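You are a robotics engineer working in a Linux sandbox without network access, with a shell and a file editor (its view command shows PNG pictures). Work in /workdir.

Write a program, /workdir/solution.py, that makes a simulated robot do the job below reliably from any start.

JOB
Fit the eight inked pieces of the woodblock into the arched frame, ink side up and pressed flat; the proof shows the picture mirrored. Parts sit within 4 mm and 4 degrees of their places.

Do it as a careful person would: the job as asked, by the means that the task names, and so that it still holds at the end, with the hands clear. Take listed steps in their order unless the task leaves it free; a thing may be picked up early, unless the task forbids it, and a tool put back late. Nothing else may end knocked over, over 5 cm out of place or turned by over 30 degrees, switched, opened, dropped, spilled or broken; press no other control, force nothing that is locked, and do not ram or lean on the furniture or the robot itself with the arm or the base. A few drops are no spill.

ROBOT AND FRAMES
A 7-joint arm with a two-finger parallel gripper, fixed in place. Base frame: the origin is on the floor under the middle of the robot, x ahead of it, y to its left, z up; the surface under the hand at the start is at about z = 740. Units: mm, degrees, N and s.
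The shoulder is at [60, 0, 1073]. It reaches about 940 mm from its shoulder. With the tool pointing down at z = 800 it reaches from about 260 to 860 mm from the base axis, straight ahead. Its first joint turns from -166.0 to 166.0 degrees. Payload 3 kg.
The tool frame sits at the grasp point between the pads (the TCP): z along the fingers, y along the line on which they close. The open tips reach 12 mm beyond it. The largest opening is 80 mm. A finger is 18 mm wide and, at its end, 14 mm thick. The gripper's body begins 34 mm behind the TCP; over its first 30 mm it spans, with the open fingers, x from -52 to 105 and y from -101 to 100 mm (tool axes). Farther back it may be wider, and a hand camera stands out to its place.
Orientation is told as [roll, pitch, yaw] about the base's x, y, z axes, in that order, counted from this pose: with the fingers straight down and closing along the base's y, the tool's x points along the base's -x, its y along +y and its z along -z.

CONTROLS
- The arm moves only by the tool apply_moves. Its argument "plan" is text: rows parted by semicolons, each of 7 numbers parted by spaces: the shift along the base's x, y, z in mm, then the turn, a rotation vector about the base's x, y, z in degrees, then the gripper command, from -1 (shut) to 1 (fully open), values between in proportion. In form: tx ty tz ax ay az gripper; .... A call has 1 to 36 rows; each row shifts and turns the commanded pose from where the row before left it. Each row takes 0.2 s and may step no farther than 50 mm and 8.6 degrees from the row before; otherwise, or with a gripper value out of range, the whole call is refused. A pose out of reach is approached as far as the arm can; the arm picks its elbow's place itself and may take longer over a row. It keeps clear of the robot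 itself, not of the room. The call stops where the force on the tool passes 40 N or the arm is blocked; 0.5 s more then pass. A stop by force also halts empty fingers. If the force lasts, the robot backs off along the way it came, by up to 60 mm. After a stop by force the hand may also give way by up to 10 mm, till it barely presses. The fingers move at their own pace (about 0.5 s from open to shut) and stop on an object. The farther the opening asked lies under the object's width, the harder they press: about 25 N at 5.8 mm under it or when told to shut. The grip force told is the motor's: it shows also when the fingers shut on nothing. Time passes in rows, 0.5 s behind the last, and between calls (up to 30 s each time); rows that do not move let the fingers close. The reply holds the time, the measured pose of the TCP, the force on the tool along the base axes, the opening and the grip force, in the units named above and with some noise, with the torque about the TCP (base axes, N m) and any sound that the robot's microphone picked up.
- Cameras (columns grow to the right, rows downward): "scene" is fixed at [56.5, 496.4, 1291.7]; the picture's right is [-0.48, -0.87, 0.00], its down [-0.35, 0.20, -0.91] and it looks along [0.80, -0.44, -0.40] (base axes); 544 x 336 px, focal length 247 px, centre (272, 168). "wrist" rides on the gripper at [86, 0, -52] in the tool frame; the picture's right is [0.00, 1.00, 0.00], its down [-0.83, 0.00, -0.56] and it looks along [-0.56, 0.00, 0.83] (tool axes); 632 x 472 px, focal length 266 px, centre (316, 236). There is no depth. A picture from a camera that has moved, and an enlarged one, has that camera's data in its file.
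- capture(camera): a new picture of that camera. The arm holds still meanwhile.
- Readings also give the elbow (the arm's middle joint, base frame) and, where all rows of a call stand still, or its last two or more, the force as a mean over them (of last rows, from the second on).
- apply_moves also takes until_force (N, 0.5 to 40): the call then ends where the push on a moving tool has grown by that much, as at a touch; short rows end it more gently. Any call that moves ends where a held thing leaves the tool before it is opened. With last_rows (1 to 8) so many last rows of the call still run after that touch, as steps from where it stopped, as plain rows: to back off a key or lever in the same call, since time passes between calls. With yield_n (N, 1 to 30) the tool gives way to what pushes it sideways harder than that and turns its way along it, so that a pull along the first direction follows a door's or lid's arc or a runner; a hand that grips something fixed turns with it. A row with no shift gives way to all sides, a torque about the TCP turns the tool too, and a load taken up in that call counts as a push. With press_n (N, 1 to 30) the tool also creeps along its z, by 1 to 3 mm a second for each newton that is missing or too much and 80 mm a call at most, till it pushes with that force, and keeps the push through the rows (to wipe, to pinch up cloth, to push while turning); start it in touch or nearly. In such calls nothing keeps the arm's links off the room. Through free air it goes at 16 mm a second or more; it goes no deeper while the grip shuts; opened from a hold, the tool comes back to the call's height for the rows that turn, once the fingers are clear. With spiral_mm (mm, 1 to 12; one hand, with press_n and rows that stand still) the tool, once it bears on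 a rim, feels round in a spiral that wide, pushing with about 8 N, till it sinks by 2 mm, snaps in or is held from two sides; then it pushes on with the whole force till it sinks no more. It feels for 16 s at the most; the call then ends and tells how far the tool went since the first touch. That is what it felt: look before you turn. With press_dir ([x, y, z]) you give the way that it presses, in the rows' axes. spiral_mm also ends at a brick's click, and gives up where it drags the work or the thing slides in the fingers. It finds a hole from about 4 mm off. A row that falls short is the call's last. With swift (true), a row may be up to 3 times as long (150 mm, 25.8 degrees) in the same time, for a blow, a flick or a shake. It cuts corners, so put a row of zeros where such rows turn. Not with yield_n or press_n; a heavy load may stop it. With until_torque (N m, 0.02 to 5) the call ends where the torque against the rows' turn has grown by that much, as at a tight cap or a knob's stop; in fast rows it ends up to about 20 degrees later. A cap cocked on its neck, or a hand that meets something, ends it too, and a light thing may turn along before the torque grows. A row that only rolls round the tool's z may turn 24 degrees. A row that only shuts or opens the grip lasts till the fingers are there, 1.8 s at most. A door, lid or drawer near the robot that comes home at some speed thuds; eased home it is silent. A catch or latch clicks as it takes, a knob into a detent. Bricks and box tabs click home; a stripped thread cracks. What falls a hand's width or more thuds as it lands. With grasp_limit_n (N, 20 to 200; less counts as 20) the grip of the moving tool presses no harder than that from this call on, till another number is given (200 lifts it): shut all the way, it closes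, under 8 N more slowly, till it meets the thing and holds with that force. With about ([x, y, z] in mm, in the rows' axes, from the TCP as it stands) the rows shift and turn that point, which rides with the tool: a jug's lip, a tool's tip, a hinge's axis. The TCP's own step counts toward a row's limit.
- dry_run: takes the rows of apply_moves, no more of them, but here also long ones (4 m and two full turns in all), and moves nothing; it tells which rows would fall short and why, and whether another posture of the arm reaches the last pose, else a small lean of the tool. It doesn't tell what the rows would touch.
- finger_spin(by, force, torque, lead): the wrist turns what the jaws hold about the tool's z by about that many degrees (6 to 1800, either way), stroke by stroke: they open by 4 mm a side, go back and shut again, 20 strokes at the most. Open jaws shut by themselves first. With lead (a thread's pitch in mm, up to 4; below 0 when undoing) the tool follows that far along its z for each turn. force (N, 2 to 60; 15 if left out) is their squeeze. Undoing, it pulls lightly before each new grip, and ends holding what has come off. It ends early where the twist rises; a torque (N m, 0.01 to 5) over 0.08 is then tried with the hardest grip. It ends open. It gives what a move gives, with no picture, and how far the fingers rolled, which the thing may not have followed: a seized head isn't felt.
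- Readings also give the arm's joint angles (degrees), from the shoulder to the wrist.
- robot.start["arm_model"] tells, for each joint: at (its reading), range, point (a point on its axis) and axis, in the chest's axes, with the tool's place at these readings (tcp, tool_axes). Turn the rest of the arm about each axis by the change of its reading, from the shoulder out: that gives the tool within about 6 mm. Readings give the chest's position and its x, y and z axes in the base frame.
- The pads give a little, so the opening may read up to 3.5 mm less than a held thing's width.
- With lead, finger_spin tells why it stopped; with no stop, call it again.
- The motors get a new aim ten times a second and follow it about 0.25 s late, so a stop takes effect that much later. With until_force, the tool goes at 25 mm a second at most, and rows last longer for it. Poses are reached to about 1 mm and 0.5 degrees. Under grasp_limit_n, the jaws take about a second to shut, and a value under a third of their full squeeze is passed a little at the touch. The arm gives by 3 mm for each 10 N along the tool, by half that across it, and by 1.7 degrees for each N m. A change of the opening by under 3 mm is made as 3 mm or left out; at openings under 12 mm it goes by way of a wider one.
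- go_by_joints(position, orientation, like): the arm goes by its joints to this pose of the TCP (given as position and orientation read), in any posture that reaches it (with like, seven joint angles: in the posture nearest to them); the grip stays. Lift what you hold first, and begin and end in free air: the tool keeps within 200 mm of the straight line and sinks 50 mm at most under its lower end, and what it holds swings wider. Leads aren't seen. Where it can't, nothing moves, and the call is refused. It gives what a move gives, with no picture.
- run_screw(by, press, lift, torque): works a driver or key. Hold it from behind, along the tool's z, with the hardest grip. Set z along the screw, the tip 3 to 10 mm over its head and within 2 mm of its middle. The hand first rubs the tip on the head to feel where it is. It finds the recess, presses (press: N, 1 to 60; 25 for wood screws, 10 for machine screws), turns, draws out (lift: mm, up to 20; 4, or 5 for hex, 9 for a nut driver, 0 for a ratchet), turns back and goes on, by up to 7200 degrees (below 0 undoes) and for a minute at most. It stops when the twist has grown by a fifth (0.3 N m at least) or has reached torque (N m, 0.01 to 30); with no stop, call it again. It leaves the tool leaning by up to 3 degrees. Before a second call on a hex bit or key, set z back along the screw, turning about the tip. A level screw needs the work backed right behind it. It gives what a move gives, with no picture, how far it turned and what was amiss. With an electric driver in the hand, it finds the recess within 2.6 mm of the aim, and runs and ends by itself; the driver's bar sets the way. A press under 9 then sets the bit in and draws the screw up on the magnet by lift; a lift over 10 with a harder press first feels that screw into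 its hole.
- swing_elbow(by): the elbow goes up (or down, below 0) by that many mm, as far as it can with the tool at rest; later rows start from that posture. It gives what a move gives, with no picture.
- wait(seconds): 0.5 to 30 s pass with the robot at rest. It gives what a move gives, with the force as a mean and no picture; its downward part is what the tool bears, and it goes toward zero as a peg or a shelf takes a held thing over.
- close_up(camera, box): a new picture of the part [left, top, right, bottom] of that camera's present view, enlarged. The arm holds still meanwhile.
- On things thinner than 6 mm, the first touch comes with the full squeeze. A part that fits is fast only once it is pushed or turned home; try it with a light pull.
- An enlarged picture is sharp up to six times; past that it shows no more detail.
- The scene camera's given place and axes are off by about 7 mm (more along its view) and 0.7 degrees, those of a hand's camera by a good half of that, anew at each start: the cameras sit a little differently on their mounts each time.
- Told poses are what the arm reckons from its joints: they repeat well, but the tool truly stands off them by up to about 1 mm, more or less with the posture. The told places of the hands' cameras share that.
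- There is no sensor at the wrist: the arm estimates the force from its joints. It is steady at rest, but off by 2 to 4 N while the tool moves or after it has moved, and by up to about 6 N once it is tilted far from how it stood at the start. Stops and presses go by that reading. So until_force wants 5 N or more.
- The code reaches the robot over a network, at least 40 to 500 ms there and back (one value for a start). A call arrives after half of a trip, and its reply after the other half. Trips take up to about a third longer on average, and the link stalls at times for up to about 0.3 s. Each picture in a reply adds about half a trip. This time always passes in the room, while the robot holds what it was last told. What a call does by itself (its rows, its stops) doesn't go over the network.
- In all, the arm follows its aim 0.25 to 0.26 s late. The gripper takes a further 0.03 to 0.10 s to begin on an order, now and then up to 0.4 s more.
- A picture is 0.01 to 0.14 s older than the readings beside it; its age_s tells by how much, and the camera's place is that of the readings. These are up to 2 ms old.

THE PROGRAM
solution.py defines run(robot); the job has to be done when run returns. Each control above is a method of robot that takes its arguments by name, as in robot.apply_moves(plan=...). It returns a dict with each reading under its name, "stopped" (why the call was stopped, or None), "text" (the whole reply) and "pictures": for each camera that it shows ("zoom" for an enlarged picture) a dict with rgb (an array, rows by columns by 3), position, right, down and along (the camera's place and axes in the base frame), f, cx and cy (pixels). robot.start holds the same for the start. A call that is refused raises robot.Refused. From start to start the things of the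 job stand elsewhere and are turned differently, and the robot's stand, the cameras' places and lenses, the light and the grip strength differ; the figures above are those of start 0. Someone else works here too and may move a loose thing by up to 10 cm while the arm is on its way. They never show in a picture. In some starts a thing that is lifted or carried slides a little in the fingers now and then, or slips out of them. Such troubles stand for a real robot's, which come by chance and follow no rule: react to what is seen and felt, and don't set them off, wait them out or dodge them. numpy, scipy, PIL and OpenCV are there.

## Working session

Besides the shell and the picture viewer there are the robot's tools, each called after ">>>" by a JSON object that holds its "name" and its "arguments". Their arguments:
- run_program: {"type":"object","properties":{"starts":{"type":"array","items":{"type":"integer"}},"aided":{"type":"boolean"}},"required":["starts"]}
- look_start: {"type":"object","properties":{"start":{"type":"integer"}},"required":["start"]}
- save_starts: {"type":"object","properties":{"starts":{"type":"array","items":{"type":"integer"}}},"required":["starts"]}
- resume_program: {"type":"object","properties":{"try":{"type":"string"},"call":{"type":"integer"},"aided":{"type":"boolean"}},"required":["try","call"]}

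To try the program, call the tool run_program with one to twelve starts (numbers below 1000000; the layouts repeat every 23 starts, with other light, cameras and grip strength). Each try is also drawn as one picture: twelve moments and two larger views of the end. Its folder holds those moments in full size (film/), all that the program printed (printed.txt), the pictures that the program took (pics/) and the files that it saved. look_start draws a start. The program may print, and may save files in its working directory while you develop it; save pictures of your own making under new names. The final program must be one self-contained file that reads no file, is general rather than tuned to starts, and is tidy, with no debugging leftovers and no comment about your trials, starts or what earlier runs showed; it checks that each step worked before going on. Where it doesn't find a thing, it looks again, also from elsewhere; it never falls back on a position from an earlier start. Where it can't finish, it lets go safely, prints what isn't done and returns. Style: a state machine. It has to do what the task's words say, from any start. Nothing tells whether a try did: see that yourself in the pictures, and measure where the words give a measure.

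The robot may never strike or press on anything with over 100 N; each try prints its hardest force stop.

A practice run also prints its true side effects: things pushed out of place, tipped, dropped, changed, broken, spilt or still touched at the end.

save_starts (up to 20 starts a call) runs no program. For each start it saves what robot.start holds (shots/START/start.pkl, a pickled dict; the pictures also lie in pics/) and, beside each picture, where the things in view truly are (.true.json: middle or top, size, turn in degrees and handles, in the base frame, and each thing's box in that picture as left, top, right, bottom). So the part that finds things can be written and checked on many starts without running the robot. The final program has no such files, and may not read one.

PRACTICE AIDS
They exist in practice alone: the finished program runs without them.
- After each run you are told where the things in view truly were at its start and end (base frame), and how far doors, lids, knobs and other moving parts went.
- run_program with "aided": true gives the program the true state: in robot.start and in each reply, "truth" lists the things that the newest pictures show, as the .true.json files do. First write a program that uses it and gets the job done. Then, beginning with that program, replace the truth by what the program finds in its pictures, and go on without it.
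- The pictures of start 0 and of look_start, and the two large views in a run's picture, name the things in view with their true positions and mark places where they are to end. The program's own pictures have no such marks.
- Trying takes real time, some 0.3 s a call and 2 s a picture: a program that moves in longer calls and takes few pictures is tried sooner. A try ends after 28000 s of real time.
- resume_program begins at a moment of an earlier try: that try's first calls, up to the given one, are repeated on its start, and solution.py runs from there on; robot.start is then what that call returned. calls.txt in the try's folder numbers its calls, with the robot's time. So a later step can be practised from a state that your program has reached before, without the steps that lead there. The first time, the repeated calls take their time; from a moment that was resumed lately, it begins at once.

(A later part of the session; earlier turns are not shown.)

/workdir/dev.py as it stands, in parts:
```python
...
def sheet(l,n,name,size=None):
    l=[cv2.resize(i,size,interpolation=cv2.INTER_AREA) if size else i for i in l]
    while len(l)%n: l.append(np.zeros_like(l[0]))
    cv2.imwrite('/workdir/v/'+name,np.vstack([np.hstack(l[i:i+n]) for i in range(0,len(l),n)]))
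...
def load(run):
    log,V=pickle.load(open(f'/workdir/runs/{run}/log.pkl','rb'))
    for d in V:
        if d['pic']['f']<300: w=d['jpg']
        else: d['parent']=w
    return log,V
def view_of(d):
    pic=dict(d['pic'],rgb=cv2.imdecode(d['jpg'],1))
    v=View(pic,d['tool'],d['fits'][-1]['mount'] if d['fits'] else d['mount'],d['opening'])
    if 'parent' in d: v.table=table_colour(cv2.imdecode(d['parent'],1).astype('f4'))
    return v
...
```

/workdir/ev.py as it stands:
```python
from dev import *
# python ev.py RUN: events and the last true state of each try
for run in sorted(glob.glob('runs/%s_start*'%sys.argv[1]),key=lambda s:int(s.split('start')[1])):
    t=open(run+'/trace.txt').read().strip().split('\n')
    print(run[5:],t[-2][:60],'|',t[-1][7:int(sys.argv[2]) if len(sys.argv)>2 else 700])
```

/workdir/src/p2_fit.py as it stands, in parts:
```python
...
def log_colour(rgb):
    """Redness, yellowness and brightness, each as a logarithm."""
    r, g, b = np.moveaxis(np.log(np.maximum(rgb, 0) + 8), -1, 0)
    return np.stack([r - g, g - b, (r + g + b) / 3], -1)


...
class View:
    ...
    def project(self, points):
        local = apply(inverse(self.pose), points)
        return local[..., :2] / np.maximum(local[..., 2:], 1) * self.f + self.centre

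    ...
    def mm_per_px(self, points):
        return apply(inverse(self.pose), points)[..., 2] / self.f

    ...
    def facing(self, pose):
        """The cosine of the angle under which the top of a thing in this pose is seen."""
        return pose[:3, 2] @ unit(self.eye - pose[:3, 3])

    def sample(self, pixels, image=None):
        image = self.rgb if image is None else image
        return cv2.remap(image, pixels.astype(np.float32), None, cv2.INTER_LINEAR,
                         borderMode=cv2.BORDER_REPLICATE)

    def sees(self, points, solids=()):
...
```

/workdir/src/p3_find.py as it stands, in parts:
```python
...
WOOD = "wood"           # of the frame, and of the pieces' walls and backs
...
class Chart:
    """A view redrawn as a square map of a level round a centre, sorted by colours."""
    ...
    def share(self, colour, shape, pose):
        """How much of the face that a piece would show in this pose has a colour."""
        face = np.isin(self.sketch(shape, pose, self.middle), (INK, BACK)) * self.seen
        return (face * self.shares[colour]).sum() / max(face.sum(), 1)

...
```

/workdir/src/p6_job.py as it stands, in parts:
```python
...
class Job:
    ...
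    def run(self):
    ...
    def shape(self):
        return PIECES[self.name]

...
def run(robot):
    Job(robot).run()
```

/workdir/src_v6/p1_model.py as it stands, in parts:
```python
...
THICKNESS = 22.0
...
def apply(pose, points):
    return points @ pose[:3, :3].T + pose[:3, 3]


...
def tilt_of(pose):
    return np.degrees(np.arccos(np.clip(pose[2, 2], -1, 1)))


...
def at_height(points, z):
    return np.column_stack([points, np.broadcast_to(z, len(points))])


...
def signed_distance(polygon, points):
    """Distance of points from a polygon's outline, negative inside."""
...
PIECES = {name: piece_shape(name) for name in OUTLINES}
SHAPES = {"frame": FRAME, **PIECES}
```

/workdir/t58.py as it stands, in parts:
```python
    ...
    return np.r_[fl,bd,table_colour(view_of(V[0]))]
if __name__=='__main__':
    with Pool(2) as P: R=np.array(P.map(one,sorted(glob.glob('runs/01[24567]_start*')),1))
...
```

>>> {"name": "run_program", "arguments": {"starts": [45,46,47,52,53,54,55,56,57,58], "aided": true}}

```text
start 45: the program ran to its end; ended at 1053 s after 504 calls; force stops 0; side effects: none; picture: runs/018_start45/film.png
truly, at the start (base frame, mm): arched block frame middle [575.0, 66.0, 762.0], turned -89.0 degrees; street piece middle [477.0, 379.0, 763.0], turned -112.0 degrees; gabled house piece middle [572.0, 414.0, 763.0], turned -180.0 degrees; stepped house piece middle [717.0, -259.0, 763.0], turned -68.0 degrees; low house piece middle [704.0, 147.0, 763.0], turned -8.0 degrees; tree piece middle [407.0, 30.0, 751.0], turned 31.0 degrees; sun piece middle [661.0, -346.0, 751.0], turned 32.0 degrees; day sky piece middle [711.0, 293.0, 763.0], turned -67.0 degrees; evening sky piece middle [608.0, -162.0, 763.0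], turned 24.0 degrees
truly, at the end (base frame, mm): arched block frame middle [575.0, 66.0, 762.0], turned -89.0 degrees; street piece middle [519.0, 65.0, 772.0], turned -89.0 degrees; gabled house piece middle [561.0, 142.0, 772.0], turned -89.0 degrees; stepped house piece middle [565.0, 95.0, 772.0], turned -89.0 degrees; low house piece middle [556.0, 45.0, 772.0], turned -89.0 degrees; tree piece middle [569.0, -8.0, 772.0], turned -89.0 degrees; sun piece middle [601.0, 46.0, 772.0], turned -89.0 degrees; day sky piece middle [613.0, 107.0, 772.0], turned -88.0 degrees; evening sky piece middle [618.0, 6.0, 772.0], turned -89.0 degrees; inking board middle [632.0, 67.0, 746.0], turned -89.0 degrees; yellow t-shirt middle [948.0, -80.0, 762.0], its own corners (two of the hem, then the upper outer ends) [[999.0, -57.0, 743.0], [944.0, -86.0, 742.0], [916.0, -18.0, 741.0], [992.0, -195.0, 741.0]], the middle of its top edge [903.0, -115.0, 742.0], 22% lying open; woodcut proof middle [949.0, 316.0, 860.0], turned -105.0 degrees
seated 8 pics 185 real 1170 DROP:stre recover:stre>find_pieces carry:stre>put_back put_back:stre>find_pieces carry:stre>put_back put_back:stre>find_pieces carry:stre>put_back put_back:stre>find_pieces carry:gabl!slip recover:gabl>find_pieces approach:tree>find_pieces unwind unwind press:step>check

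start 46: the program ran to its end; ended at 674 s after 358 calls; force stops 0; side effects: none; picture: runs/018_start46/film.png
truly, at the start (base frame, mm): arched block frame middle [599.0, -46.0, 762.0], turned 8.0 degrees; street piece middle [541.0, 292.0, 763.0], turned -88.0 degrees; gabled house piece middle [619.0, 237.0, 763.0], turned -23.0 degrees; stepped house piece middle [629.0, -346.0, 763.0], turned 125.0 degrees; low house piece middle [649.0, 119.0, 763.0], turned 170.0 degrees; tree piece middle [509.0, -297.0, 760.0], turned 167.0 degrees; sun piece middle [787.0, -404.0, 763.0], turned -53.0 degrees; day sky piece middle [762.0, 205.0, 763.0], turned 118.0 degrees; evening sky piece middle [804.0, 25.0, 763.0], turned 55.0 degrees; inking board middle [675.0, -50.0, 746.0], turned -90.0 degrees
truly, at the end (base frame, mm): arched block frame middle [599.0, -46.0, 762.0], turned 8.0 degrees; street piece middle [607.0, -102.0, 772.0], turned 7.0 degrees; gabled house piece middle [526.0, -68.0, 772.0], turned 7.0 degrees; stepped house piece middle [572.0, -60.0, 772.0], turned 7.0 degrees; low house piece middle [622.0, -64.0, 772.0], turned 7.0 degrees; tree piece middle [673.0, -44.0, 772.0], turned 7.0 degrees; sun piece middle [616.0, -17.0, 772.0], turned 8.0 degrees; day sky piece middle [555.0, -13.0, 772.0], turned 8.0 degrees; evening sky piece middle [654.0, 3.0, 772.0], turned 7.0 degrees; inking board middle [675.0, -50.0, 746.0], turned -90.0 degrees; yellow t-shirt middle [998.0, -180.0, 762.0], its own corners (two of the hem, then the upper outer ends) [[1049.0, -157.0, 743.0], [994.0, -186.0, 742.0], [966.0, -118.0, 741.0], [1042.0, -295.0, 741.0]], the middle of its top edge [953.0, -215.0, 742.0], 22% lying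 open
seated 8 pics 121 real 772 close_in:stre>approach approach:stre>find_pieces DROP:stre recover:stre>find_pieces DROP:gabl recover:gabl>find_pieces DROP:tree recover:tree>find_pieces

start 47: the program ran to its end; ended at 1516 s after 598 calls; force stops 0; side effects: none; picture: runs/018_start47/film.png
truly, at the start (base frame, mm): arched block frame middle [618.0, -100.0, 762.0], turned -90.0 degrees; street piece middle [503.0, 149.0, 761.0], turned 39.0 degrees; gabled house piece middle [634.0, 291.0, 760.0], turned -53.0 degrees; stepped house piece middle [498.0, -416.0, 759.0], turned 68.0 degrees; low house piece middle [644.0, 76.0, 763.0], turned -40.0 degrees; tree piece middle [480.0, -294.0, 751.0], turned 172.0 degrees; sun piece middle [552.0, -500.0, 758.0], turned -5.0 degrees; day sky piece middle [788.0, 133.0, 763.0], turned 44.0 degrees; evening sky piece middle [686.0, -301.0, 763.0], turned 16.0 degrees; inking board middle [675.0, -100.0, 746.0], turned -90.0 degrees
truly, at the end (base frame, mm): arched block frame middle [618.0, -100.0, 762.0], turned -90.0 degrees; street piece middle [561.0, -101.0, 772.0], turned -90.0 degrees; gabled house piece middle [606.0, -24.0, 772.0], turned -90.0 degrees; stepped house piece middle [608.0, -71.0, 772.0], turned -90.0 degrees; low house piece middle [598.0, -120.0, 772.0], turned -91.0 degrees; tree piece middle [609.0, -174.0, 772.0], turned -90.0 degrees; sun piece middle [643.0, -121.0, 772.0], turned -90.0 degrees; day sky piece middle [657.0, -60.0, 772.0], turned -90.0 degrees; evening sky piece middle [660.0, -160.0, 772.0], turned -90.0 degrees; inking board middle [675.0, -100.0, 746.0], turned -90.0 degrees; yellow t-shirt middle [998.0, -230.0, 762.0],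 its own corners (two of the hem, then the upper outer ends) [[1049.0, -207.0, 743.0], [994.0, -236.0, 742.0], [966.0, -168.0, 741.0], [1042.0, -345.0, 741.0]], the middle of its top edge [953.0, -265.0, 742.0], 22% lying open; woodcut proof middle [982.0, 152.0, 860.0], turned -92.0 degrees
seated 8 pics 250 real 1544 DROP:gabl recover:gabl>find_pieces take:tree!slip recover:tree>find_pieces DROP:tree recover:tree>find_pieces take:tree>set_aside set_aside:tree>push_over push_over:tree>find_pieces approach:step>find_pieces carry:step!slip recover:step>find_pieces carry:step!slip recover:step>find_pieces

start 52: the program ran to its end; ended at 772 s after 414 calls; force stops 0; side effects: none; picture: runs/018_start52/film.png
truly, at the start (base frame, mm): arched block frame middle [560.0, 105.0, 762.0], turned -91.0 degrees; street piece middle [493.0, 360.0, 763.0], turned 87.0 degrees; gabled house piece middle [612.0, 431.0, 763.0], turned 0.0 degrees; stepped house piece middle [619.0, -194.0, 763.0], turned -174.0 degrees; low house piece middle [713.0, 145.0, 763.0], turned 84.0 degrees; tree piece middle [449.0, -99.0, 760.0], turned -170.0 degrees; sun piece middle [545.0, -171.0, 763.0], turned 172.0 degrees; day sky piece middle [687.0, 353.0, 763.0], turned 81.0 degrees; evening sky piece middle [705.0, 16.0, 763.0], turned 81.0 degrees
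truly, at the end (base frame, mm): arched block frame middle [561.0, 105.0, 762.0], turned -91.0 degrees; street piece middle [504.0, 105.0, 772.0], turned -91.0 degrees; gabled house piece middle [550.0, 181.0, 772.0], turned -91.0 degrees; stepped house piece middle [551.0, 134.0, 772.0], turned -91.0 degrees; low house piece middle [541.0, 86.0, 772.0], turned -91.0 degrees; tree piece middle [550.0, 31.0, 772.0], turned -91.0 degrees; sun piece middle [587.0, 84.0, 772.0], turned -90.0 degrees; day sky piece middle [600.0, 145.0, 772.0], turned -91.0 degrees; evening sky piece middle [601.0, 44.0, 772.0], turned -92.0 degrees; inking board middle [618.0, 104.0, 746.0], turned -91.0 degrees; yellow t-shirt middle [948.0, -30.0, 762.0], its own corners (two of the hem, then the upper outer ends) [[999.0, -7.0, 743.0], [944.0, -36.0, 742.0], [916.0, 32.0, 741.0], [992.0, -145.0, 741.0]], the middle of its top edge [903.0, -65.0, 742.0], 22% lying open; woodcut proof middle [983.0, 277.0, 860.0], turned -87.0 degrees
seated 8 pics 130 real 884 DROP:gabl recover:gabl>find_pieces unwind DROP:tree recover:tree>find_pieces DROP:low  recover:low >find_pieces take:low >set_aside set_aside:low >find_pieces take:low >set_aside set_aside:low >push_over push_over:low >find_pieces align:low >put_back put_back:low >find_pieces

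start 53: the program ran to its end; ended at 636 s after 342 calls; force stops 0; side effects: none; picture: runs/018_start53/film.png
truly, at the start (base frame, mm): arched block frame middle [628.0, -175.0, 762.0], turned -90.0 degrees; street piece middle [501.0, 395.0, 751.0], turned -96.0 degrees; gabled house piece middle [629.0, 423.0, 763.0], turned 58.0 degrees; stepped house piece middle [810.0, -194.0, 763.0], turned -124.0 degrees; low house piece middle [791.0, 43.0, 763.0], turned 4.0 degrees; tree piece middle [460.0, -107.0, 751.0], turned 104.0 degrees; sun piece middle [796.0, -292.0, 763.0], turned 50.0 degrees; day sky piece middle [741.0, 300.0, 763.0], turned 82.0 degrees; evening sky piece middle [817.0, 132.0, 763.0], turned 9.0 degrees; inking board middle [675.0, 50.0, 746.0], turned -90.0 degrees
truly, at the end (base frame, mm): arched block frame middle [628.0, -175.0, 762.0], turned -90.0 degrees; street piece middle [572.0, -175.0, 772.0], turned -90.0 degrees; gabled house piece middle [617.0, -99.0, 772.0], turned -90.0 degrees; stepped house piece middle [618.0, -146.0, 772.0], turned -90.0 degrees; low house piece middle [608.0, -195.0, 772.0], turned -90.0 degrees; tree piece middle [621.0, -249.0, 772.0], turned -90.0 degrees; sun piece middle [654.0, -196.0, 772.0], turned -90.0 degrees; day sky piece middle [668.0, -135.0, 772.0], turned -90.0 degrees; evening sky piece middle [670.0, -236.0, 772.0], turned -90.0 degrees; inking board middle [675.0, 50.0, 746.0], turned -90.0 degrees; yellow t-shirt middle [998.0, -80.0, 762.0], its own corners (two of the hem, then the upper outer ends) [[1049.0, -57.0, 743.0], [994.0, -86.0, 742.0], [966.0, -18.0, 741.0], [1042.0, -195.0, 741.0]], the middle of its top edge [953.0, -115.0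, 742.0], 22% lying open
seated 8 pics 100 real 782 choose:stre>nudge nudge:stre>check DROP:step recover:step>find_pieces DROP:day  recover:day >find_pieces DROP:even recover:even>find_pieces

start 54: the program ran to its end; ended at 1761 s after 894 calls; force stops 0; side effects: none; picture: runs/018_start54/film.png
truly, at the start (base frame, mm): arched block frame middle [568.0, 100.0, 762.0], turned -90.0 degrees; street piece middle [443.0, 350.0, 758.0], turned 76.0 degrees; gabled house piece middle [568.0, 466.0, 763.0], turned -49.0 degrees; stepped house piece middle [622.0, -217.0, 763.0], turned -43.0 degrees; low house piece middle [588.0, 274.0, 763.0], turned -112.0 degrees; tree piece middle [492.0, -78.0, 763.0], turned -87.0 degrees; sun piece middle [721.0, -162.0, 763.0], turned -40.0 degrees; day sky piece middle [691.0, 350.0, 763.0], turned 82.0 degrees; evening sky piece middle [766.0, 158.0, 763.0], turned -165.0 degrees; inking board middle [625.0, 100.0, 746.0], turned -90.0 degrees
truly, at the end (base frame, mm): arched block frame middle [568.0, 100.0, 762.0], turned -90.0 degrees; street piece middle [512.0, 100.0, 772.0], turned -90.0 degrees; gabled house piece middle [556.0, 177.0, 772.0], turned -90.0 degrees; stepped house piece middle [560.0, 129.0, 772.0], turned -90.0 degrees; low house piece middle [548.0, 80.0, 772.0], turned -90.0 degrees; tree piece middle [560.0, 27.0, 772.0], turned -90.0 degrees; sun piece middle [625.0, -104.0, 763.0], turned 45.0 degrees; day sky piece middle [608.0, 140.0, 772.0], turned -90.0 degrees; evening sky piece middle [609.0, 40.0, 772.0], turned -90.0 degrees; inking board middle [625.0, 100.0, 746.0], turned -90.0 degrees; woodcut proof middle [962.0, 274.0, 860.0], turned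 -87.0 degrees; yellow t-shirt middle [948.0, -30.0, 762.0], its own corners (two of the hem, then the upper outer ends) [[999.0, -7.0, 743.0], [944.0, -36.0, 742.0], [916.0, 32.0, 741.0], [992.0, -145.0, 741.0]], the middle of its top edge [903.0, -65.0, 742.0], 22% lying open
seated 7 pics 341 real 1796 DROP:gabl recover:gabl>find_pieces take:sun>set_aside set_aside:sun>find_pieces take:sun>set_aside set_aside:sun>push_over push_over:sun>find_pieces take:sun>set_aside set_aside:sun>find_pieces DROP:step recover:step>find_pieces unwind take:sun>set_aside set_aside:sun>push_over

start 55: the program ran to its end; ended at 807 s after 410 calls; force stops 0; side effects: none; picture: runs/018_start55/film.png
truly, at the start (base frame, mm): arched block frame middle [562.0, -28.0, 762.0], turned -91.0 degrees; street piece middle [450.0, 246.0, 751.0], turned -90.0 degrees; gabled house piece middle [683.0, 334.0, 763.0], turned -96.0 degrees; stepped house piece middle [744.0, -321.0, 763.0], turned -162.0 degrees; low house piece middle [757.0, 25.0, 763.0], turned -140.0 degrees; tree piece middle [503.0, -246.0, 763.0], turned -138.0 degrees; sun piece middle [416.0, -349.0, 751.0], turned 153.0 degrees; day sky piece middle [694.0, 198.0, 763.0], turned 57.0 degrees; evening sky piece middle [711.0, -155.0, 763.0], turned 118.0 degrees; inking board middle [619.0, -29.0, 746.0], turned -91.0 degrees
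truly, at the end (base frame, mm): arched block frame middle [562.0, -28.0, 762.0], turned -91.0 degrees; street piece middle [505.0, -26.0, 772.0], turned -91.0 degrees; gabled house piece middle [552.0, 48.0, 772.0], turned -91.0 degrees; stepped house piece middle [553.0, 1.0, 772.0], turned -91.0 degrees; low house piece middle [542.0, -48.0, 772.0], turned -91.0 degrees; tree piece middle [553.0, -101.0, 772.0], turned -91.0 degrees; sun piece middle [588.0, -48.0, 772.0], turned -92.0 degrees; day sky piece middle [602.0, 11.0, 772.0], turned -91.0 degrees; evening sky piece middle [603.0, -89.0, 772.0], turned -91.0 degrees; inking board middle [619.0, -29.0, 746.0], turned -91.0 degrees; woodcut proof middle [951.0, 150.0, 860.0], turned -91.0 degrees; yellow t-shirt middle [948.0, -180.0, 762.0], its own corners (two of the hem, then the upper outer ends) [[999.0, -157.0, 743.0], [944.0, -186.0, 742.0], [916.0, -118.0, 741.0], [992.0, -295.0, 741.0]], the middle of its top edge [903.0, -215.0, 742.0], 22% lying open
seated 8 pics 129 real 911 DROP:tree recover:tree>find_pieces unwind press:tree>check choose:tree>nudge nudge:tree>check DROP:low  recover:low >find_pieces take:low >set_aside set_aside:low >push_over push_over:low >find_pieces choose:step>nudge nudge:step>check take:day !slip

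start 56: the program ran to its end; ended at 687 s after 323 calls; force stops 0; side effects: none; picture: runs/018_start56/film.png
truly, at the start (base frame, mm): arched block frame middle [619.0, 36.0, 762.0], turned -90.0 degrees; street piece middle [526.0, 334.0, 763.0], turned 8.0 degrees; gabled house piece middle [652.0, 431.0, 759.0], turned -80.0 degrees; stepped house piece middle [699.0, -321.0, 763.0], turned 74.0 degrees; low house piece middle [792.0, 167.0, 763.0], turned 91.0 degrees; tree piece middle [460.0, -88.0, 751.0], turned 73.0 degrees; sun piece middle [471.0, -237.0, 751.0], turned 128.0 degrees; day sky piece middle [743.0, 286.0, 763.0], turned 82.0 degrees; evening sky piece middle [798.0, 76.0, 763.0], turned -180.0 degrees
truly, at the end (base frame, mm): arched block frame middle [620.0, 36.0, 762.0], turned -90.0 degrees; street piece middle [563.0, 37.0, 772.0], turned -90.0 degrees; gabled house piece middle [608.0, 113.0, 772.0], turned -90.0 degrees; stepped house piece middle [610.0, 65.0, 772.0], turned -90.0 degrees; low house piece middle [599.0, 16.0, 772.0], turned -90.0 degrees; tree piece middle [611.0, -37.0, 772.0], turned -91.0 degrees; sun piece middle [645.0, 16.0, 772.0], turned -91.0 degrees; day sky piece middle [659.0, 76.0, 772.0], turned -90.0 degrees; evening sky piece middle [660.0, -24.0, 772.0], turned -91.0 degrees; inking board middle [677.0, 36.0, 746.0], turned -90.0 degrees; yellow t-shirt middle [998.0, -80.0, 762.0], its own corners (two of the hem, then the upper outer ends) [[1049.0, -57.0, 743.0], [994.0, -86.0, 742.0], [966.0, -18.0, 741.0], [1042.0, -195.0, 741.0]], the middle of its top edge [953.0, -115.0, 742.0], 22% lying open
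seated 8 pics 90 real 751 DROP:low  recover:low >find_pieces choose:step>nudge nudge:step>check DROP:even recover:even>find_pieces DROP:sun recover:sun>find_pieces

start 57: the program ran to its end; ended at 1353 s after 561 calls; force stops 0; side effects: none; picture: runs/018_start57/film.png
truly, at the start (base frame, mm): arched block frame middle [622.0, 96.0, 762.0], turned 175.0 degrees; street piece middle [481.0, 340.0, 751.0], turned 79.0 degrees; gabled house piece middle [601.0, 308.0, 763.0], turned 38.0 degrees; stepped house piece middle [683.0, -303.0, 763.0], turned 114.0 degrees; low house piece middle [841.0, 223.0, 759.0], turned 1.0 degrees; tree piece middle [515.0, -82.0, 762.0], turned -93.0 degrees; sun piece middle [497.0, -266.0, 758.0], turned -56.0 degrees; day sky piece middle [741.0, 300.0, 763.0], turned 82.0 degrees; evening sky piece middle [822.0, 35.0, 763.0], turned -88.0 degrees
truly, at the end (base frame, mm): arched block frame middle [622.0, 96.0, 762.0], turned 175.0 degrees; street piece middle [628.0, 153.0, 772.0], turned 175.0 degrees; gabled house piece middle [700.0, 102.0, 772.0], turned 175.0 degrees; stepped house piece middle [653.0, 104.0, 772.0], turned 174.0 degrees; low house piece middle [604.0, 119.0, 772.0], turned 175.0 degrees; tree piece middle [550.0, 112.0, 772.0], turned 175.0 degrees; sun piece middle [600.0, 72.0, 772.0], turned 175.0 degrees; day sky piece middle [659.0, 54.0, 772.0], turned 175.0 degrees; evening sky piece middle [559.0, 61.0, 772.0], turned 175.0 degrees; inking board middle [675.0, 50.0, 746.0], turned -90.0 degrees; woodcut proof middle [1023.0, 266.0, 860.0], turned -86.0 degrees; yellow t-shirt middle [998.0, -80.0, 762.0], its own corners (two of the hem, then the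 upper outer ends) [[1049.0, -57.0, 743.0], [994.0, -86.0, 742.0], [966.0, -18.0, 741.0], [1042.0, -195.0, 741.0]], the middle of its top edge [953.0, -115.0, 742.0], 22% lying open
seated 8 pics 222 real 1410 DROP:stre recover:stre>find_pieces take:stre>set_aside set_aside:stre>find_pieces take:stre>set_aside set_aside:stre>find_pieces take:stre>set_aside set_aside:stre>find_pieces take:stre>set_aside set_aside:stre>push_over push_over:stre>find_pieces DROP:tree recover:tree>find_pieces take:tree>set_aside

start 58: the program ran to its end; ended at 618 s after 339 calls; force stops 0; side effects: none; picture: runs/018_start58/film.png
truly, at the start (base frame, mm): arched block frame middle [568.0, 50.0, 762.0], turned -90.0 degrees; street piece middle [497.0, 305.0, 763.0], turned 88.0 degrees; gabled house piece middle [587.0, 334.0, 763.0], turned -176.0 degrees; stepped house piece middle [580.0, -210.0, 763.0], turned 127.0 degrees; low house piece middle [587.0, 217.0, 763.0], turned -108.0 degrees; tree piece middle [427.0, -45.0, 751.0], turned 95.0 degrees; sun piece middle [489.0, -303.0, 763.0], turned 175.0 degrees; day sky piece middle [727.0, 289.0, 763.0], turned 29.0 degrees; evening sky piece middle [758.0, 7.0, 763.0], turned 38.0 degrees; inking board middle [625.0, 50.0, 746.0], turned -90.0 degrees
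truly, at the end (base frame, mm): arched block frame middle [568.0, 50.0, 762.0], turned -90.0 degrees; street piece middle [511.0, 50.0, 772.0], turned -90.0 degrees; gabled house piece middle [556.0, 126.0, 772.0], turned -90.0 degrees; stepped house piece middle [558.0, 79.0, 772.0], turned -90.0 degrees; low house piece middle [548.0, 30.0, 772.0], turned -90.0 degrees; tree piece middle [560.0, -23.0, 772.0], turned -90.0 degrees; sun piece middle [594.0, 30.0, 772.0], turned -89.0 degrees; day sky piece middle [607.0, 90.0, 772.0], turned -90.0 degrees; evening sky piece middle [609.0, -10.0, 772.0], turned -90.0 degrees; inking board middle [625.0, 50.0, 746.0], turned -90.0 degrees; yellow t-shirt middle [948.0, -80.0, 762.0], its own corners (two of the hem, then the upper outer ends) [[999.0, -57.0, 743.0], [944.0, -86.0, 742.0], [916.0, -18.0, 741.0], [992.0, -195.0, 741.0]], the middle of its top edge [903.0, -115.0, 742.0], 22% lying open; woodcut proof middle [961.0, 256.0, 860.0], turned -91.0 degrees
seated 8 pics 105 real 712 DROP:stre recover:stre>find_pieces DROP:gabl recover:gabl>find_pieces DROP:tree recover:tree>find_pieces unwind
```

```bash
cd /workdir && python ev.py 018 1500 | grep -E "start(45|54|47|57)"; grep -v "^     mv" runs/018_start54/trace.txt | grep -E "sun" | grep -v "^\[[0-9]*\] \(check\|find_pieces\|close_in\)" | cut -c1-210 | head -90
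```

```text
018_start45 All eight pieces are seated. | DROP:stre recover:stre>find_pieces carry:stre>put_back put_back:stre>find_pieces carry:stre>put_back put_back:stre>find_pieces carry:stre>put_back put_back:stre>find_pieces carry:gabl!slip recover:gabl>find_pieces approach:tree>find_pieces unwind unwind press:step>check choose:step>nudge nudge:step>check DROP:low  recover:low >find_pieces press:low >check choose:low >nudge nudge:low >check choose:low >nudge nudge:low >check DROP:sun recover:sun>find_pieces take:sun>set_aside set_aside:sun>push_over push_over:sun>find_pieces
018_start47 All eight pieces are seated. | DROP:gabl recover:gabl>find_pieces take:tree!slip recover:tree>find_pieces DROP:tree recover:tree>find_pieces take:tree>set_aside set_aside:tree>push_over push_over:tree>find_pieces approach:step>find_pieces carry:step!slip recover:step>find_pieces carry:step!slip recover:step>find_pieces DROP:low  recover:low >find_pieces approach:low >find_pieces approach:low >find_pieces approach:low >find_pieces approach:low >find_pieces approach:low >find_pieces approach:low >find_pieces approach:low >find_pieces approach:low >find_pieces approach:low >find_pieces approach:low >find_pieces approach:low >find_pieces choose:step>nudge nudge:step>check choose:gabl>nudge nudge:gabl>check choose:step>nudge nudge:step>check
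018_start54 Not seated: sun | DROP:gabl recover:gabl>find_pieces take:sun>set_aside set_aside:sun>find_pieces take:sun>set_aside set_aside:sun>push_over push_over:sun>find_pieces take:sun>set_aside set_aside:sun>find_pieces DROP:step recover:step>find_pieces unwind take:sun>set_aside set_aside:sun>push_over push_over:sun>find_pieces take:sun>set_aside set_aside:sun>find_pieces take:sun>set_aside set_aside:sun>push_over push_over:sun>find_pieces take:sun>set_aside set_aside:sun>find_pieces take:sun>set_aside set_aside:sun>push_over push_over:sun>find_pieces take:sun>set_aside set_aside:sun>find_pieces take:sun>set_aside set_aside:sun>push_over push_over:sun>find_pieces take:sun>set_aside set_aside:sun>find_pieces take:sun>set_aside set_aside:sun>push_over push_over:sun>find_pieces take:sun>set_aside set_aside:sun>find_pieces take:sun>set_aside set_aside:sun>push_over push_over:sun>find_pieces unwind take:sun>set_aside set_aside:sun>find_pieces take:sun>set_aside set_aside:sun>push_over push_over:sun>find_pieces take:sun>set_aside set_aside:sun>find_pieces take:sun>set_aside set_aside:sun>push_over push_over:sun>find_pieces take:sun>set_aside set_aside:sun>find_pieces take:sun>set_aside set_aside:sun>push_over push_over:sun>find_pieces
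018_start57 All eight pieces are seated. | DROP:stre recover:stre>find_pieces take:stre>set_aside set_aside:stre>find_pieces take:stre>set_aside set_aside:stre>find_pieces take:stre>set_aside set_aside:stre>find_pieces take:stre>set_aside set_aside:stre>push_over push_over:stre>find_pieces DROP:tree recover:tree>find_pieces take:tree>set_aside set_aside:tree>find_pieces take:tree>set_aside set_aside:tree>push_over push_over:tree>find_pieces unwind DROP:low  recover:low >find_pieces take:low >set_aside set_aside:low >find_pieces take:low >set_aside set_aside:low >push_over push_over:low >find_pieces
[594] approach sun -> close_in #119(sun 0.92/0.93) piece [721.27,-161.72,753.33] tilt 179 r 681 grasp [-1.23,-13.2,-25.54] hd -96 lean 154 roll 0 w 55 c 3.0 tip 86
[603] take sun -> set_aside
[612] set_aside sun -> find_pieces
[652] approach sun -> close_in #130(sun 0.87/0.99) piece [705.94,-148.7,776.36] tilt 90 r 663 grasp [4.1,-20.98,-11.] hd 11 lean 90 roll 57 w 22 c 0.0 tip 22
[663] take sun -> set_aside
[669] set_aside sun -> push_over
[675] push_over sun -> find_pieces
[700] approach sun -> close_in #140(sun 0.85/0.94) piece [710.64,-153.65,753.76] tilt 179 r 668 grasp [-1.23,-13.2,-25.54] hd -96 lean 154 roll 0 w 55 c 2.9 tip 86
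[707] take sun -> set_aside
[717] set_aside sun -> find_pieces
[861] approach sun -> close_in #168(sun 0.84/0.99) piece [705.38,-145.74,776.36] tilt 90 r 662 grasp [4.22,-20.98,-11.] hd 11 lean 90 roll 57 w 22 c 0.0 tip 22
[870] take sun -> set_aside
[876] set_aside sun -> push_over
[882] push_over sun -> find_pieces
[947] approach sun -> close_in #187(sun 0.82/0.93) piece [711.35,-148.12,753.74] tilt 179 r 668 grasp [-1.23,-13.2,-25.54] hd -96 lean 154 roll 0 w 55 c 2.9 tip 86
[958] take sun -> set_aside
[967] set_aside sun -> find_pieces
[995] approach sun -> close_in #194(sun 0.84/0.99) piece [669.18,-107.96,776.45] tilt 90 r 619 grasp [4.1,-20.98,-11.] hd 11 lean 90 roll 57 w 22 c 0.0 tip 22
[1003] take sun -> set_aside
[1010] set_aside sun -> push_over
[1015] push_over sun -> find_pieces
[1031] approach sun -> close_in #200(sun 0.85/0.94) piece [646.68,-160.96,753.35] tilt 179 r 608 grasp [-1.23,-13.2,-25.54] hd -96 lean 154 roll 0 w 55 c 3.0 tip 86
[1039] take sun -> set_aside
[1049] set_aside sun -> find_pieces
[1075] approach sun -> close_in #207(sun 0.82/0.99) piece [689.49,-170.35,776.12] tilt 90 r 652 grasp [4.09,-20.98,-11.] hd 11 lean 90 roll 57 w 22 c 0.0 tip 22
[1083] take sun -> set_aside
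[1089] set_aside sun -> push_over
[1095] push_over sun -> find_pieces
[1111] approach sun -> close_in #214(sun 0.90/0.93) piece [702.49,-122.08,753.86] tilt 179 r 654 grasp [-1.23,-13.2,-25.54] hd -96 lean 154 roll 0 w 55 c 2.9 tip 86
[1119] take sun -> set_aside
[1129] set_aside sun -> find_pieces
[1156] approach sun -> close_in #221(sun 0.87/0.99) piece [645.55,-115.1,776.33] tilt 90 r 597 grasp [4.1,-20.98,-11.] hd 11 lean 90 roll 57 w 22 c 0.0 tip 22
[1166] take sun -> set_aside
[1172] set_aside sun -> push_over
[1177] push_over sun -> find_pieces
[1250] approach sun -> close_in #243(sun 0.83/0.92) piece [660.44,-164.56,753.64] tilt 179 r 623 grasp [1.04,-13.22,-25.54] hd -84 lean 154 roll -0 w 55 c 3.0 tip 86
[1259] take sun -> set_aside
[1268] set_aside sun -> find_pieces
[1294] approach sun -> close_in #250(sun 0.86/0.97) piece [704.67,-137.95,775.64] tilt 91 r 659 grasp [-4.17,-21.02,-11.] hd -11 lean 90 roll 57 w 22 c 0.0 tip 22
[1302] take sun -> set_aside
[1308] set_aside sun -> push_over
[1314] push_over sun -> find_pieces
[1330] approach sun -> close_in #256(sun 0.91/0.94) piece [679.26,-99.39,753.64] tilt 179 r 627 grasp [-1.23,-13.2,-25.54] hd -96 lean 154 roll 0 w 55 c 3.0 tip 86
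[1339] take sun -> set_aside
[1348] set_aside sun -> find_pieces
[1373] approach sun -> close_in #263(sun 0.86/0.99) piece [632.16,-125.91,775.83] tilt 91 r 586 grasp [4.12,-20.98,-11.] hd 11 lean 90 roll 57 w 22 c 0.0 tip 22
[1383] take sun -> set_aside
[1390] set_aside sun -> push_over
[1395] push_over sun -> find_pieces
[1475] approach sun -> close_in #286(sun 0.83/0.93) piece [674.75,-161.28,753.59] tilt 179 r 636 grasp [1.04,-13.22,-25.54] hd -84 lean 154 roll -0 w 55 c 2.9 tip 86
[1484] take sun -> set_aside
[1494] set_aside sun -> find_pieces
[1518] approach sun -> close_in #293(sun 0.92/0.98) piece [696.61,-107.49,775.38] tilt 90 r 646 grasp [-4.14,-21.02,-11.] hd -11 lean 90 roll 57 w 22 c 0.0 tip 22
[1526] take sun -> set_aside
[1533] set_aside sun -> push_over
[1538] push_over sun -> find_pieces
[1554] approach sun -> close_in #299(sun 0.85/0.94) piece [648.64,-95.49,753.89] tilt 179 r 596 grasp [-1.23,-13.2,-25.54] hd -96 lean 154 roll 0 w 55 c 3.0 tip 86
[1562] take sun -> set_aside
[1571] set_aside sun -> find_pieces
[1593] approach sun -> close_in #306(sun 0.87/0.99) piece [630.41,-140.34,776.66] tilt 90 r 587 grasp [4.14,-20.98,-11.] hd 11 lean 90 roll 57 w 22 c 0.0 tip 22
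[1603] take sun -> set_aside
[1609] set_aside sun -> push_over
[1615] push_over sun -> find_pieces
[1679] approach sun -> close_in #325(sun 0.92/0.93) piece [685.51,-140.77,753.63] tilt 179 r 641 grasp [-1.23,-13.2,-25.54] hd -96 lean 154 roll 0 w 55 c 2.9 tip 86
[1690] take sun -> set_aside
[1698] set_aside sun -> find_pieces
[1725] approach sun -> close_in #334(sun 0.87/0.99) piece [666.45,-87.31,775.65] tilt 91 r 613 grasp [4.13,-20.98,-11.] hd 11 lean 90 roll 57 w 22 c 0.0 tip 22
[1733] take sun -> set_aside
[1740] set_aside sun -> push_over
[1745] push_over sun -> find_pieces
[1757] choose sun -> None
Not seated: sun
EVENTS DROP:gabl recover:gabl>find_pieces take:sun>set_aside set_aside:sun>find_pieces take:sun>set_aside set_aside:sun>push_over push_over:sun>find_pieces take:sun>set_aside set_aside:sun>find_pieces DROP:step
```

```bash
cd /workdir && sed -n 4,8p runs/018_start54/trace.txt | cut -c1-500; cat > t60.py <<'E'
from dev import *
log,V=load('018_start54'); ims=[]
for i,d in enumerate(V[:142]):
    if any(r['name']=='sun' and r['pose'] is not None for r in d['recs']) or i in (119,130,140):
        v=view_of(d); t=d['truth']['sun piece']
        f=max([f for f in d['fits'] if f['parts'][0][0]=='sun'],key=lambda f:f['match']); P=f['pose']
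        rs=[r['pose'] for r in d['recs'] if r['name']=='sun' and r['pose'] is not None]
        if rs: P=rs[0]
        ch=Chart(v,P[:3,3],80); c=apply(P,np.r_[0,0,0 if v.facing(P)>0 else -22.])
        g=apply(P,at_height(np.mgrid[-15:16:3,-15:16:3].reshape(2,-1).T,0 if v.facing(P)>0 else -22)); rgb=np.median(v.sample(v.project(g)[None])[0],0)
        print(i,d['state'][0],'true tilt',t['tilt'],'est',round(tilt_of(P)),'ink %.2f wood %.2f'%(ch.share('sun',PIECES['sun'],P),ch.share(WOOD,PIECES['sun'],P)),rgb,log_colour(rgb)-v.table,v.table)
        px=v.project(c); r=60/v.mm_per_px(c); ims.append(cv2.resize(cv2.getRectSubPix(v.rgb,(int(2*r),)*2,tuple(px))[:,:,::-1].astype('u1'),(260,260)))
sheet(ims[:18],6,'a.png')
E
python t60.py
```

```text
[33] calibrate None -> find_pieces #1(fram 0.94/0.95) #2(fram 0.94/1.00) #3(fram 0.76/1.00) #4(fram 0.95/1.00) frame [567.92,99.82,771.9] mount [86.5,2.99,-54.26]
[139] find_pieces None -> check #5 #6(stre 0.98/1.00 i0.67) #7(gabl 0.99/0.99 i0.65) #8(tree 0.99/1.00 i0.71) #9(step 0.45/0.66 i0.65) #10 #11(step 0.43/0.67 i0.66) #12(low  0.97/0.99 i0.76) #13(even 0.95/0.98 i0.86) #14 #15 #16(step 0.57/0.23) #17 #18(day  0.98/0.92 i0.89) #19 #20 #21 #22 #23(step 0.98/0.97 i0.38) #24(sun 0.42/0.99 i0.00) #25(sun 0.25/0.97 i0.00) #26(sun 0.52/0.99 i0.07) #27 #28(sun 0.55/0.81 i0.01) #29 #30 #31 #32(sun 0.34/0.99 i0.00) #33 #34(sun 0.41/0.42 i0.64) #35 #36 #37 #
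[144] check None -> choose #39(fram 0.92/0.89) fr [567.82,99.97,-89.97] off 
[148] approach street -> close_in #40(stre 0.95/0.99) piece [443.52,353.96,768.93] tilt 12 r 522 grasp [-20.33,-1.8,3.44] hd 0 lean 8 roll 0 w 20 c 1.3
[151] close_in street -> take #41(stre 0.95/0.72)
38 find_pieces true tilt 0 est 180 ink 0.09 wood 0.47 [225.83 186.73 130.22] [0.09 0.17 0.21] [0.09 0.17 5.01]
60 find_pieces true tilt 0 est 180 ink 0.05 wood 0.54 [223.03 186.   131.91] [0.08 0.16 0.15] [0.09 0.17 5.07]
119 approach true tilt 0 est 179 ink 0.68 wood 0.13 [202.05 155.19  92.16] [0.19 0.34 0.02] [0.07 0.14 4.99]
124 find_pieces true tilt 90 est 90 ink 0.54 wood 0.28 [198.02 133.72  79.09] [ 0.28  0.32 -0.04] [0.09 0.17 4.96]
128 find_pieces true tilt 90 est 90 ink 0.90 wood 0.07 [190.18 123.82  65.59] [ 0.32  0.42 -0.14] [0.08 0.16 4.96]
130 approach true tilt 90 est 90 ink 0.05 wood 0.67 [149.6  105.25  76.96] [ 0.26  0.13 -0.33] [0.07 0.15 5.08]
138 find_pieces true tilt 0 est 180 ink 0.04 wood 0.54 [220.12 184.01 131.21] [0.08 0.15 0.18] [0.09 0.17 5.03]
140 approach true tilt 0 est 179 ink 0.73 wood 0.11 [225.4  172.41 101.25] [0.19 0.36 0.01] [0.06 0.14 5.11]
```

View /workdir/v/a.png

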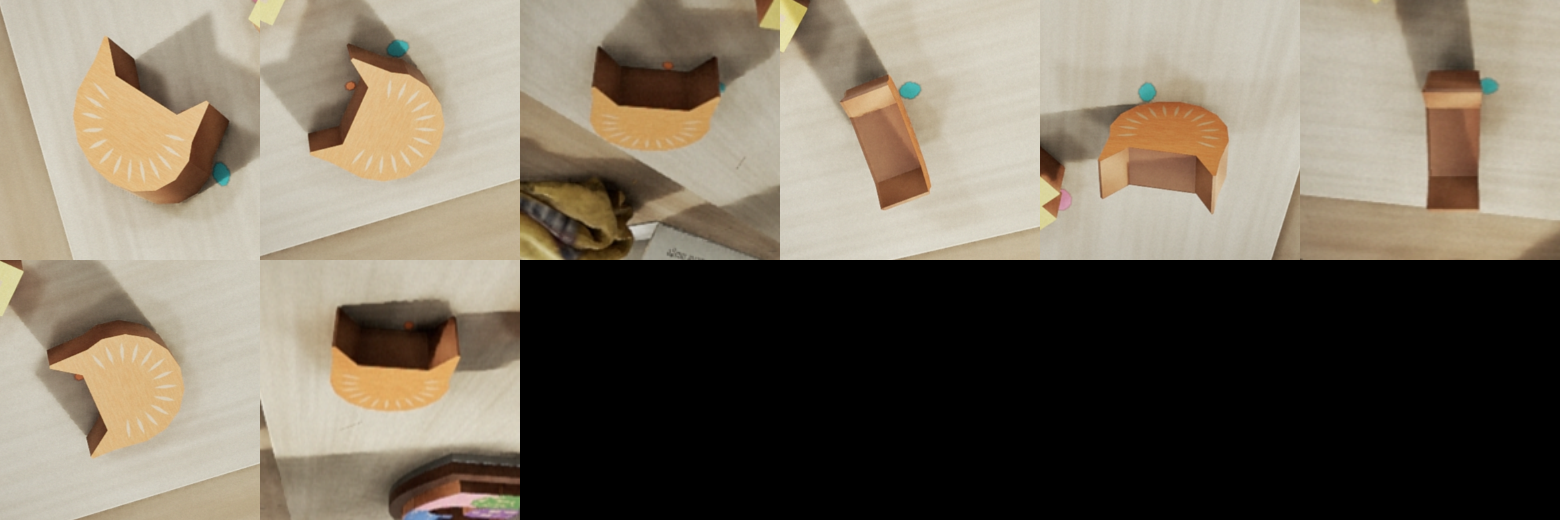

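```bash
cd /workdir && cat > t61.py <<'E'
from dev import *
from multiprocessing import Pool
def carving(view,shape,pose,solids=()):
    z=0 if view.facing(pose)>0 else -THICKNESS
    grid=np.dstack(np.meshgrid(*[np.arange(-30,30.1,.75)]*2,z)); flat=grid.reshape(-1,3)
    inner=signed_distance(shape.outline,flat[:,:2])<-3
    inner[inner]=view.sees(apply(pose,flat[inner]),solids)
    if inner.sum()<200: return None
    out=[]
    rgb=view.sample(view.project(apply(pose,grid)))
    for ch in (np.log(rgb[...,2]+8),np.log(rgb[...,2]+8)-np.log(rgb[...,0]+8)):
        b=cv2.GaussianBlur(ch,(0,0),.8)
        th=cv2.morphologyEx(b,cv2.MORPH_TOPHAT,np.ones((7,7)))
        out.append(np.percentile(th.ravel()[inner],92))
    return out
def one(run):
    log,V=load(run[5:]); out=[]
    for i,d in enumerate(V[:260]):
        best={}
        for f in d['fits']:
            n=f['parts'][0][0]
            if len(f['parts'])==1 and n!='frame' and f['match']>best.get(n,{'match':.8})['match'] and f['seen']>.6: best[n]=f
        v=None
        for n,f in best.items():
            t=d['truth'].get(n+' piece'); P=f['pose']
            if t is None or np.linalg.norm(P[:3,3]-t['centre'])>35 or 30<t['tilt']<150 or 30<tilt_of(P)<150: continue
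            if n!='sun' and t['tilt']<30: continue
            v=v or view_of(d)
            if abs(v.facing(P))<.3: continue
            c=carving(v,PIECES[n],P,[(SHAPES[a],p) for a,p in f['solids']])
            if c is None: continue
            ch=Chart(v,P[:3,3],70)
            out.append((n,t['tilt']<30,d['pic']['f']>300,*c,ch.share(n,PIECES[n],P),ch.share(WOOD,PIECES[n],P),v.mm_per_px(P[:3,3]),run[5:].replace('_start',':')+':%d'%i,d['state'][0]))
    return out
if __name__=='__main__':
    with Pool(2) as P: O=sum(P.map(one,sorted(glob.glob('runs/01[245678]_start*')),1),[])
    pickle.dump(O,open('t61.pkl','wb'))
    for up in (1,0):
        for z in (0,1):
            A=np.array([o[3:7] for o in O if o[1]==up and o[2]==z]); print('up',up,'zoom',z,len(A)); print(np.percentile(A,(0,2,10,50,90,98,100),axis=0).T.round(3))
    print('washed:',[(o[8],o[9][:5],round(o[3],2),round(o[4],2)) for o in O if o[1] and o[5]<max(o[6],.3) and ':54:' not in o[8]])
    print('54:',[(o[2],round(o[3],2),round(o[4],2)) for o in O if o[1] and o[5]<max(o[6],.3) and ':54:' in o[8]])
E
time python t61.py
```

```text
multiprocessing.pool.RemoteTraceback: 
"""
Traceback (most recent call last):
  File "/workdir/t61.py", line 33, in one
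    out.append((n,t['tilt']<30,d['pic']['f']>300,*c,ch.share(n,PIECES[n],P),ch.share(WOOD,PIECES[n],P),v.mm_per_px(P[:3,3]),run[5:].replace('_start',':')+':%d'%i,d['state'][0]))
                                                                                                                                                                  ~~~~~~~~~~^^^
TypeError: 'NoneType' object is not subscriptable
"""

The above exception was the direct cause of the following exception:

Traceback (most recent call last):
  File "/workdir/t61.py", line 36, in <module>
    with Pool(2) as P: O=sum(P.map(one,sorted(glob.glob('runs/01[245678]_start*')),1),[])
                             ~~~~~^^^^^^^^^^^^^^^^^^^^^^^^^^^^^^^^^^^^^^^^^^^^^^^^^^^
TypeError: 'NoneType' object is not subscriptable

real	0m21.195s
user	0m37.310s
sys	0m3.108s
```

```bash
cd /workdir && sed -i "s/d\['state'\]\[0\]))/(d['state'] or '-')[0]))/" t61.py && time python t61.py
```

```text
up 1 zoom 0 377
[[0.13 0.17 0.24 0.27 0.3  0.31 0.35]
 [0.11 0.14 0.24 0.29 0.33 0.35 0.37]
 [0.09 0.4  0.52 0.77 0.87 0.89 0.91]
 [0.06 0.07 0.09 0.13 0.19 0.25 0.35]]
up 1 zoom 1 318
[[0.15 0.17 0.26 0.28 0.31 0.32 0.34]
 [0.15 0.17 0.26 0.29 0.32 0.33 0.36]
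 [0.03 0.1  0.8  0.86 0.9  0.91 0.92]
 [0.05 0.06 0.07 0.09 0.12 0.47 0.54]]
up 0 zoom 0 66
[[0.01 0.01 0.01 0.02 0.04 0.33 0.44]
 [0.   0.   0.01 0.01 0.02 0.1  0.15]
 [0.   0.   0.   0.   0.01 0.32 0.6 ]
 [0.02 0.04 0.65 0.9  0.95 0.95 0.96]]
up 0 zoom 1 43
[[0.01 0.01 0.01 0.02 0.03 0.09 0.39]
 [0.01 0.01 0.01 0.01 0.02 0.04 0.12]
 [0.   0.   0.   0.   0.   0.14 0.82]
 [0.01 0.67 0.86 0.9  0.94 0.95 0.96]]
washed: [('012:2:61', 'close', np.float32(0.25), np.float32(0.28)), ('012:2:62', 'carry', np.float32(0.19), np.float32(0.22)), ('012:22:12', 'find_', np.float32(0.18), np.float32(0.18)), ('014:4:66', 'carry', np.float32(0.28), np.float32(0.32)), ('017:50:162', 'carry', np.float32(0.27), np.float32(0.31))]
54: [(True, np.float32(0.17), np.float32(0.17)), (True, np.float32(0.16), np.float32(0.16)), (True, np.float32(0.15), np.float32(0.15)), (True, np.float32(0.16), np.float32(0.16)), (True, np.float32(0.15), np.float32(0.15)), (True, np.float32(0.15), np.float32(0.15)), (True, np.float32(0.15), np.float32(0.15)), (True, np.float32(0.15), np.float32(0.15))]
real	0m21.272s
user	0m39.335s
sys	0m1.760s
```

```bash
cd /workdir && python - <<'E'
import pickle,numpy as np
O=pickle.load(open('t61.pkl','rb'))
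print([(o[0][:4],o[8],o[9][:5],*np.round(o[3:8],2).astype(float).round(2).tolist()) for o in O if not o[1] and o[4]>.035])
print([(o[8],o[9][:5],*np.round(o[3:8],2).astype(float).round(2).tolist()) for o in O if o[1] and o[4]<.14])
E
grep -v "^     mv" runs/018_start45/trace.txt | sed -n '9,30p' | cut -c1-250;  grep -v "^     mv" runs/018_start47/trace.txt | grep -A9 "DROP low" | cut -c1-300
```

```text
[('tree', '016:42:65', 'find_', 0.39, 0.12, 0.83, 0.01, 0.31), ('tree', '016:42:72', 'appro', 0.43, 0.12, 0.6, 0.02, 0.57), ('tree', '016:42:73', 'close', 0.44, 0.15, 0.45, 0.04, 0.4), ('even', '016:74:244', 'close', 0.08, 0.05, 0.0, 0.96, 0.57)]
[('018:54:119', 'appro', 0.17, 0.14, 0.68, 0.13, 0.66), ('018:54:120', 'close', 0.14, 0.12, 0.81, 0.06, 0.5), ('018:54:141', 'close', 0.14, 0.13, 0.82, 0.06, 0.51), ('018:54:188', 'close', 0.14, 0.12, 0.78, 0.07, 0.51), ('018:54:201', 'close', 0.14, 0.12, 0.7, 0.07, 0.49), ('018:54:244', 'close', 0.13, 0.11, 0.75, 0.07, 0.5), ('018:54:257', 'close', 0.15, 0.13, 0.77, 0.07, 0.5)]
DROP street [497.,181.3,896.3] 45
[102] recover street -> find_pieces
[139] find_pieces street -> check #20 #21(stre 0.89/1.00 i0.77) #22(tree 0.97/1.00 i0.76) #23(step 0.33/0.61 i0.81) #24(step 0.53/0.35) #25(step 0.88/0.53 i0.78) #26(low  0.97/0.99 i0.70) #27(day  0.89/0.98 i0.89) #28(even 0.92/0.98 i0.88) #29 #30(ga
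[144] check street -> choose #35(fram 0.97/0.78) fr [574.61,66.16,-88.53] off 
[151] approach street -> close_in #36(stre 0.91/0.99 i0.73) piece [442.78,159.24,784.92] tilt 14 r 414 grasp [-22.,-1.8,3.] hd 0 lean 0 roll 0 w 20 c 0.1
[154] close_in street -> take #37(stre 0.80/0.79)
[161] take street -> carry
[161] carry street -> put_back #38(stre 0.69/0.40) inhand [0.,0.,0.,0.,0.,0.] w 19.7
[170] put_back street -> find_pieces
[196] find_pieces street -> check #39 #40(stre 0.90/1.00 i0.78) #41(tree 0.93/1.00 i0.85) #42(step 0.91/0.63 i0.77) #43(low  0.97/0.99 i0.68) #44(even 0.94/0.97 i0.91) #45 #46(gabl 0.43/0.59) #47(sun 0.94/0.98 i0.76) #48 #49(gabl 0.97/0.99 i0.62) #50
[203] check street -> choose #51(fram 0.96/0.82) fr [574.75,66.35,-88.61] off 
[206] approach street -> close_in #52(stre 0.91/0.87) piece [440.47,159.07,784.06] tilt 14 r 412 grasp [-22.,-1.8,3.] hd 180 lean 0 roll 0 w 20 c 0.1
[209] close_in street -> take #53(stre 0.88/0.83)
[215] take street -> carry
[215] carry street -> put_back #54(stre 0.74/0.41) inhand [0.,0.,0.,0.,0.,0.] w 19.7
[224] put_back street -> find_pieces
[249] find_pieces street -> check #55 #56(stre 0.89/1.00 i0.78) #57(tree 0.94/1.00 i0.82) #58(step 0.92/0.61 i0.73) #59(low  0.98/0.99 i0.73) #60(even 0.94/0.97 i0.90) #61 #62(gabl 0.54/0.58 i0.49) #63(sun 0.94/0.98 i0.77) #64 #65(gabl 0.98/0.99 i0.6
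[256] check street -> choose #67(fram 0.95/0.82) fr [574.83,66.15,-88.58] off 
[264] approach street -> close_in #68(stre 0.95/0.99) piece [441.87,159.26,784.77] tilt 14 r 414 grasp [-20.33,-1.8,3.44] hd 0 lean 8 roll 0 w 20 c 1.3
[267] close_in street -> take #69(stre 0.82/0.72)
[274] take street -> carry
[274] carry street -> put_back #70(stre 0.76/0.36) inhand [0.,0.,0.,0.,0.,0.] w 19.7
DROP low house [593.,-110.3,836.4] 0
[754] recover low house -> find_pieces
[782] find_pieces low house -> check #128 #129(low  0.87/0.99 i0.65) #130(day  0.93/0.41) #131(even 0.98/0.61 i0.85) #132(sun 0.90/0.98 i0.68) #133 #134 #135(day  0.98/0.98 i0.90)
[788] check low house -> choose #136(fram 0.99/0.72)(step 0.92/0.98 i0.81)(tree 0.91/0.74 i0.72)(gabl 0.95/0.85 i0.72)(stre 0.96/0.71 i0.70) fr [616.3,-98.23,-90.76] off st[0.9,0.,0.] ga[-0.8,-0.1,-0.2] tr[1.,-0.7,0.4] st[-1.1,-0.6,-0.1]
[793] approach low house -> find_pieces #137(low  0.64/0.99 i0.49)
[806] find_pieces low house -> check #138 #139(low  0.90/0.99 i0.67) #140(day  0.94/0.64 i0.88) #141(even 0.96/0.84 i0.87) #142(sun 0.90/0.98 i0.55)
[821] check low house -> choose #143(fram 0.99/0.66)(step 0.95/0.94 i0.80)(tree 0.90/0.75 i0.69)(gabl 0.96/0.85 i0.71)(stre 0.95/0.71 i0.71) fr [616.14,-98.71,-90.65] off st[0.8,0.1,0.] ga[-0.8,-0.1,-0.2] tr[1.,-0.6,0.4] st[-1.2,-0.6,-0.2]
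[827] approach low house -> find_pieces #144(low  0.67/0.99 i0.54)
[838] find_pieces low house -> check #145 #146(low  0.90/0.99 i0.65) #147(day  0.96/0.65 i0.87) #148(even 0.97/0.86 i0.88) #149(sun 0.90/0.98 i0.73)
[853] check low house -> choose #150(fram 0.99/0.64)(step 0.94/0.97 i0.80)(tree 0.91/0.74 i0.69)(gabl 0.98/0.85 i0.71)(stre 0.97/0.71 i0.70) fr [616.38,-98.53,-90.68] off st[0.9,0.1,0.] ga[-0.8,-0.1,-0.2] tr[1.,-0.6,0.5] st[-1.2,-0.5,-0.1]
```

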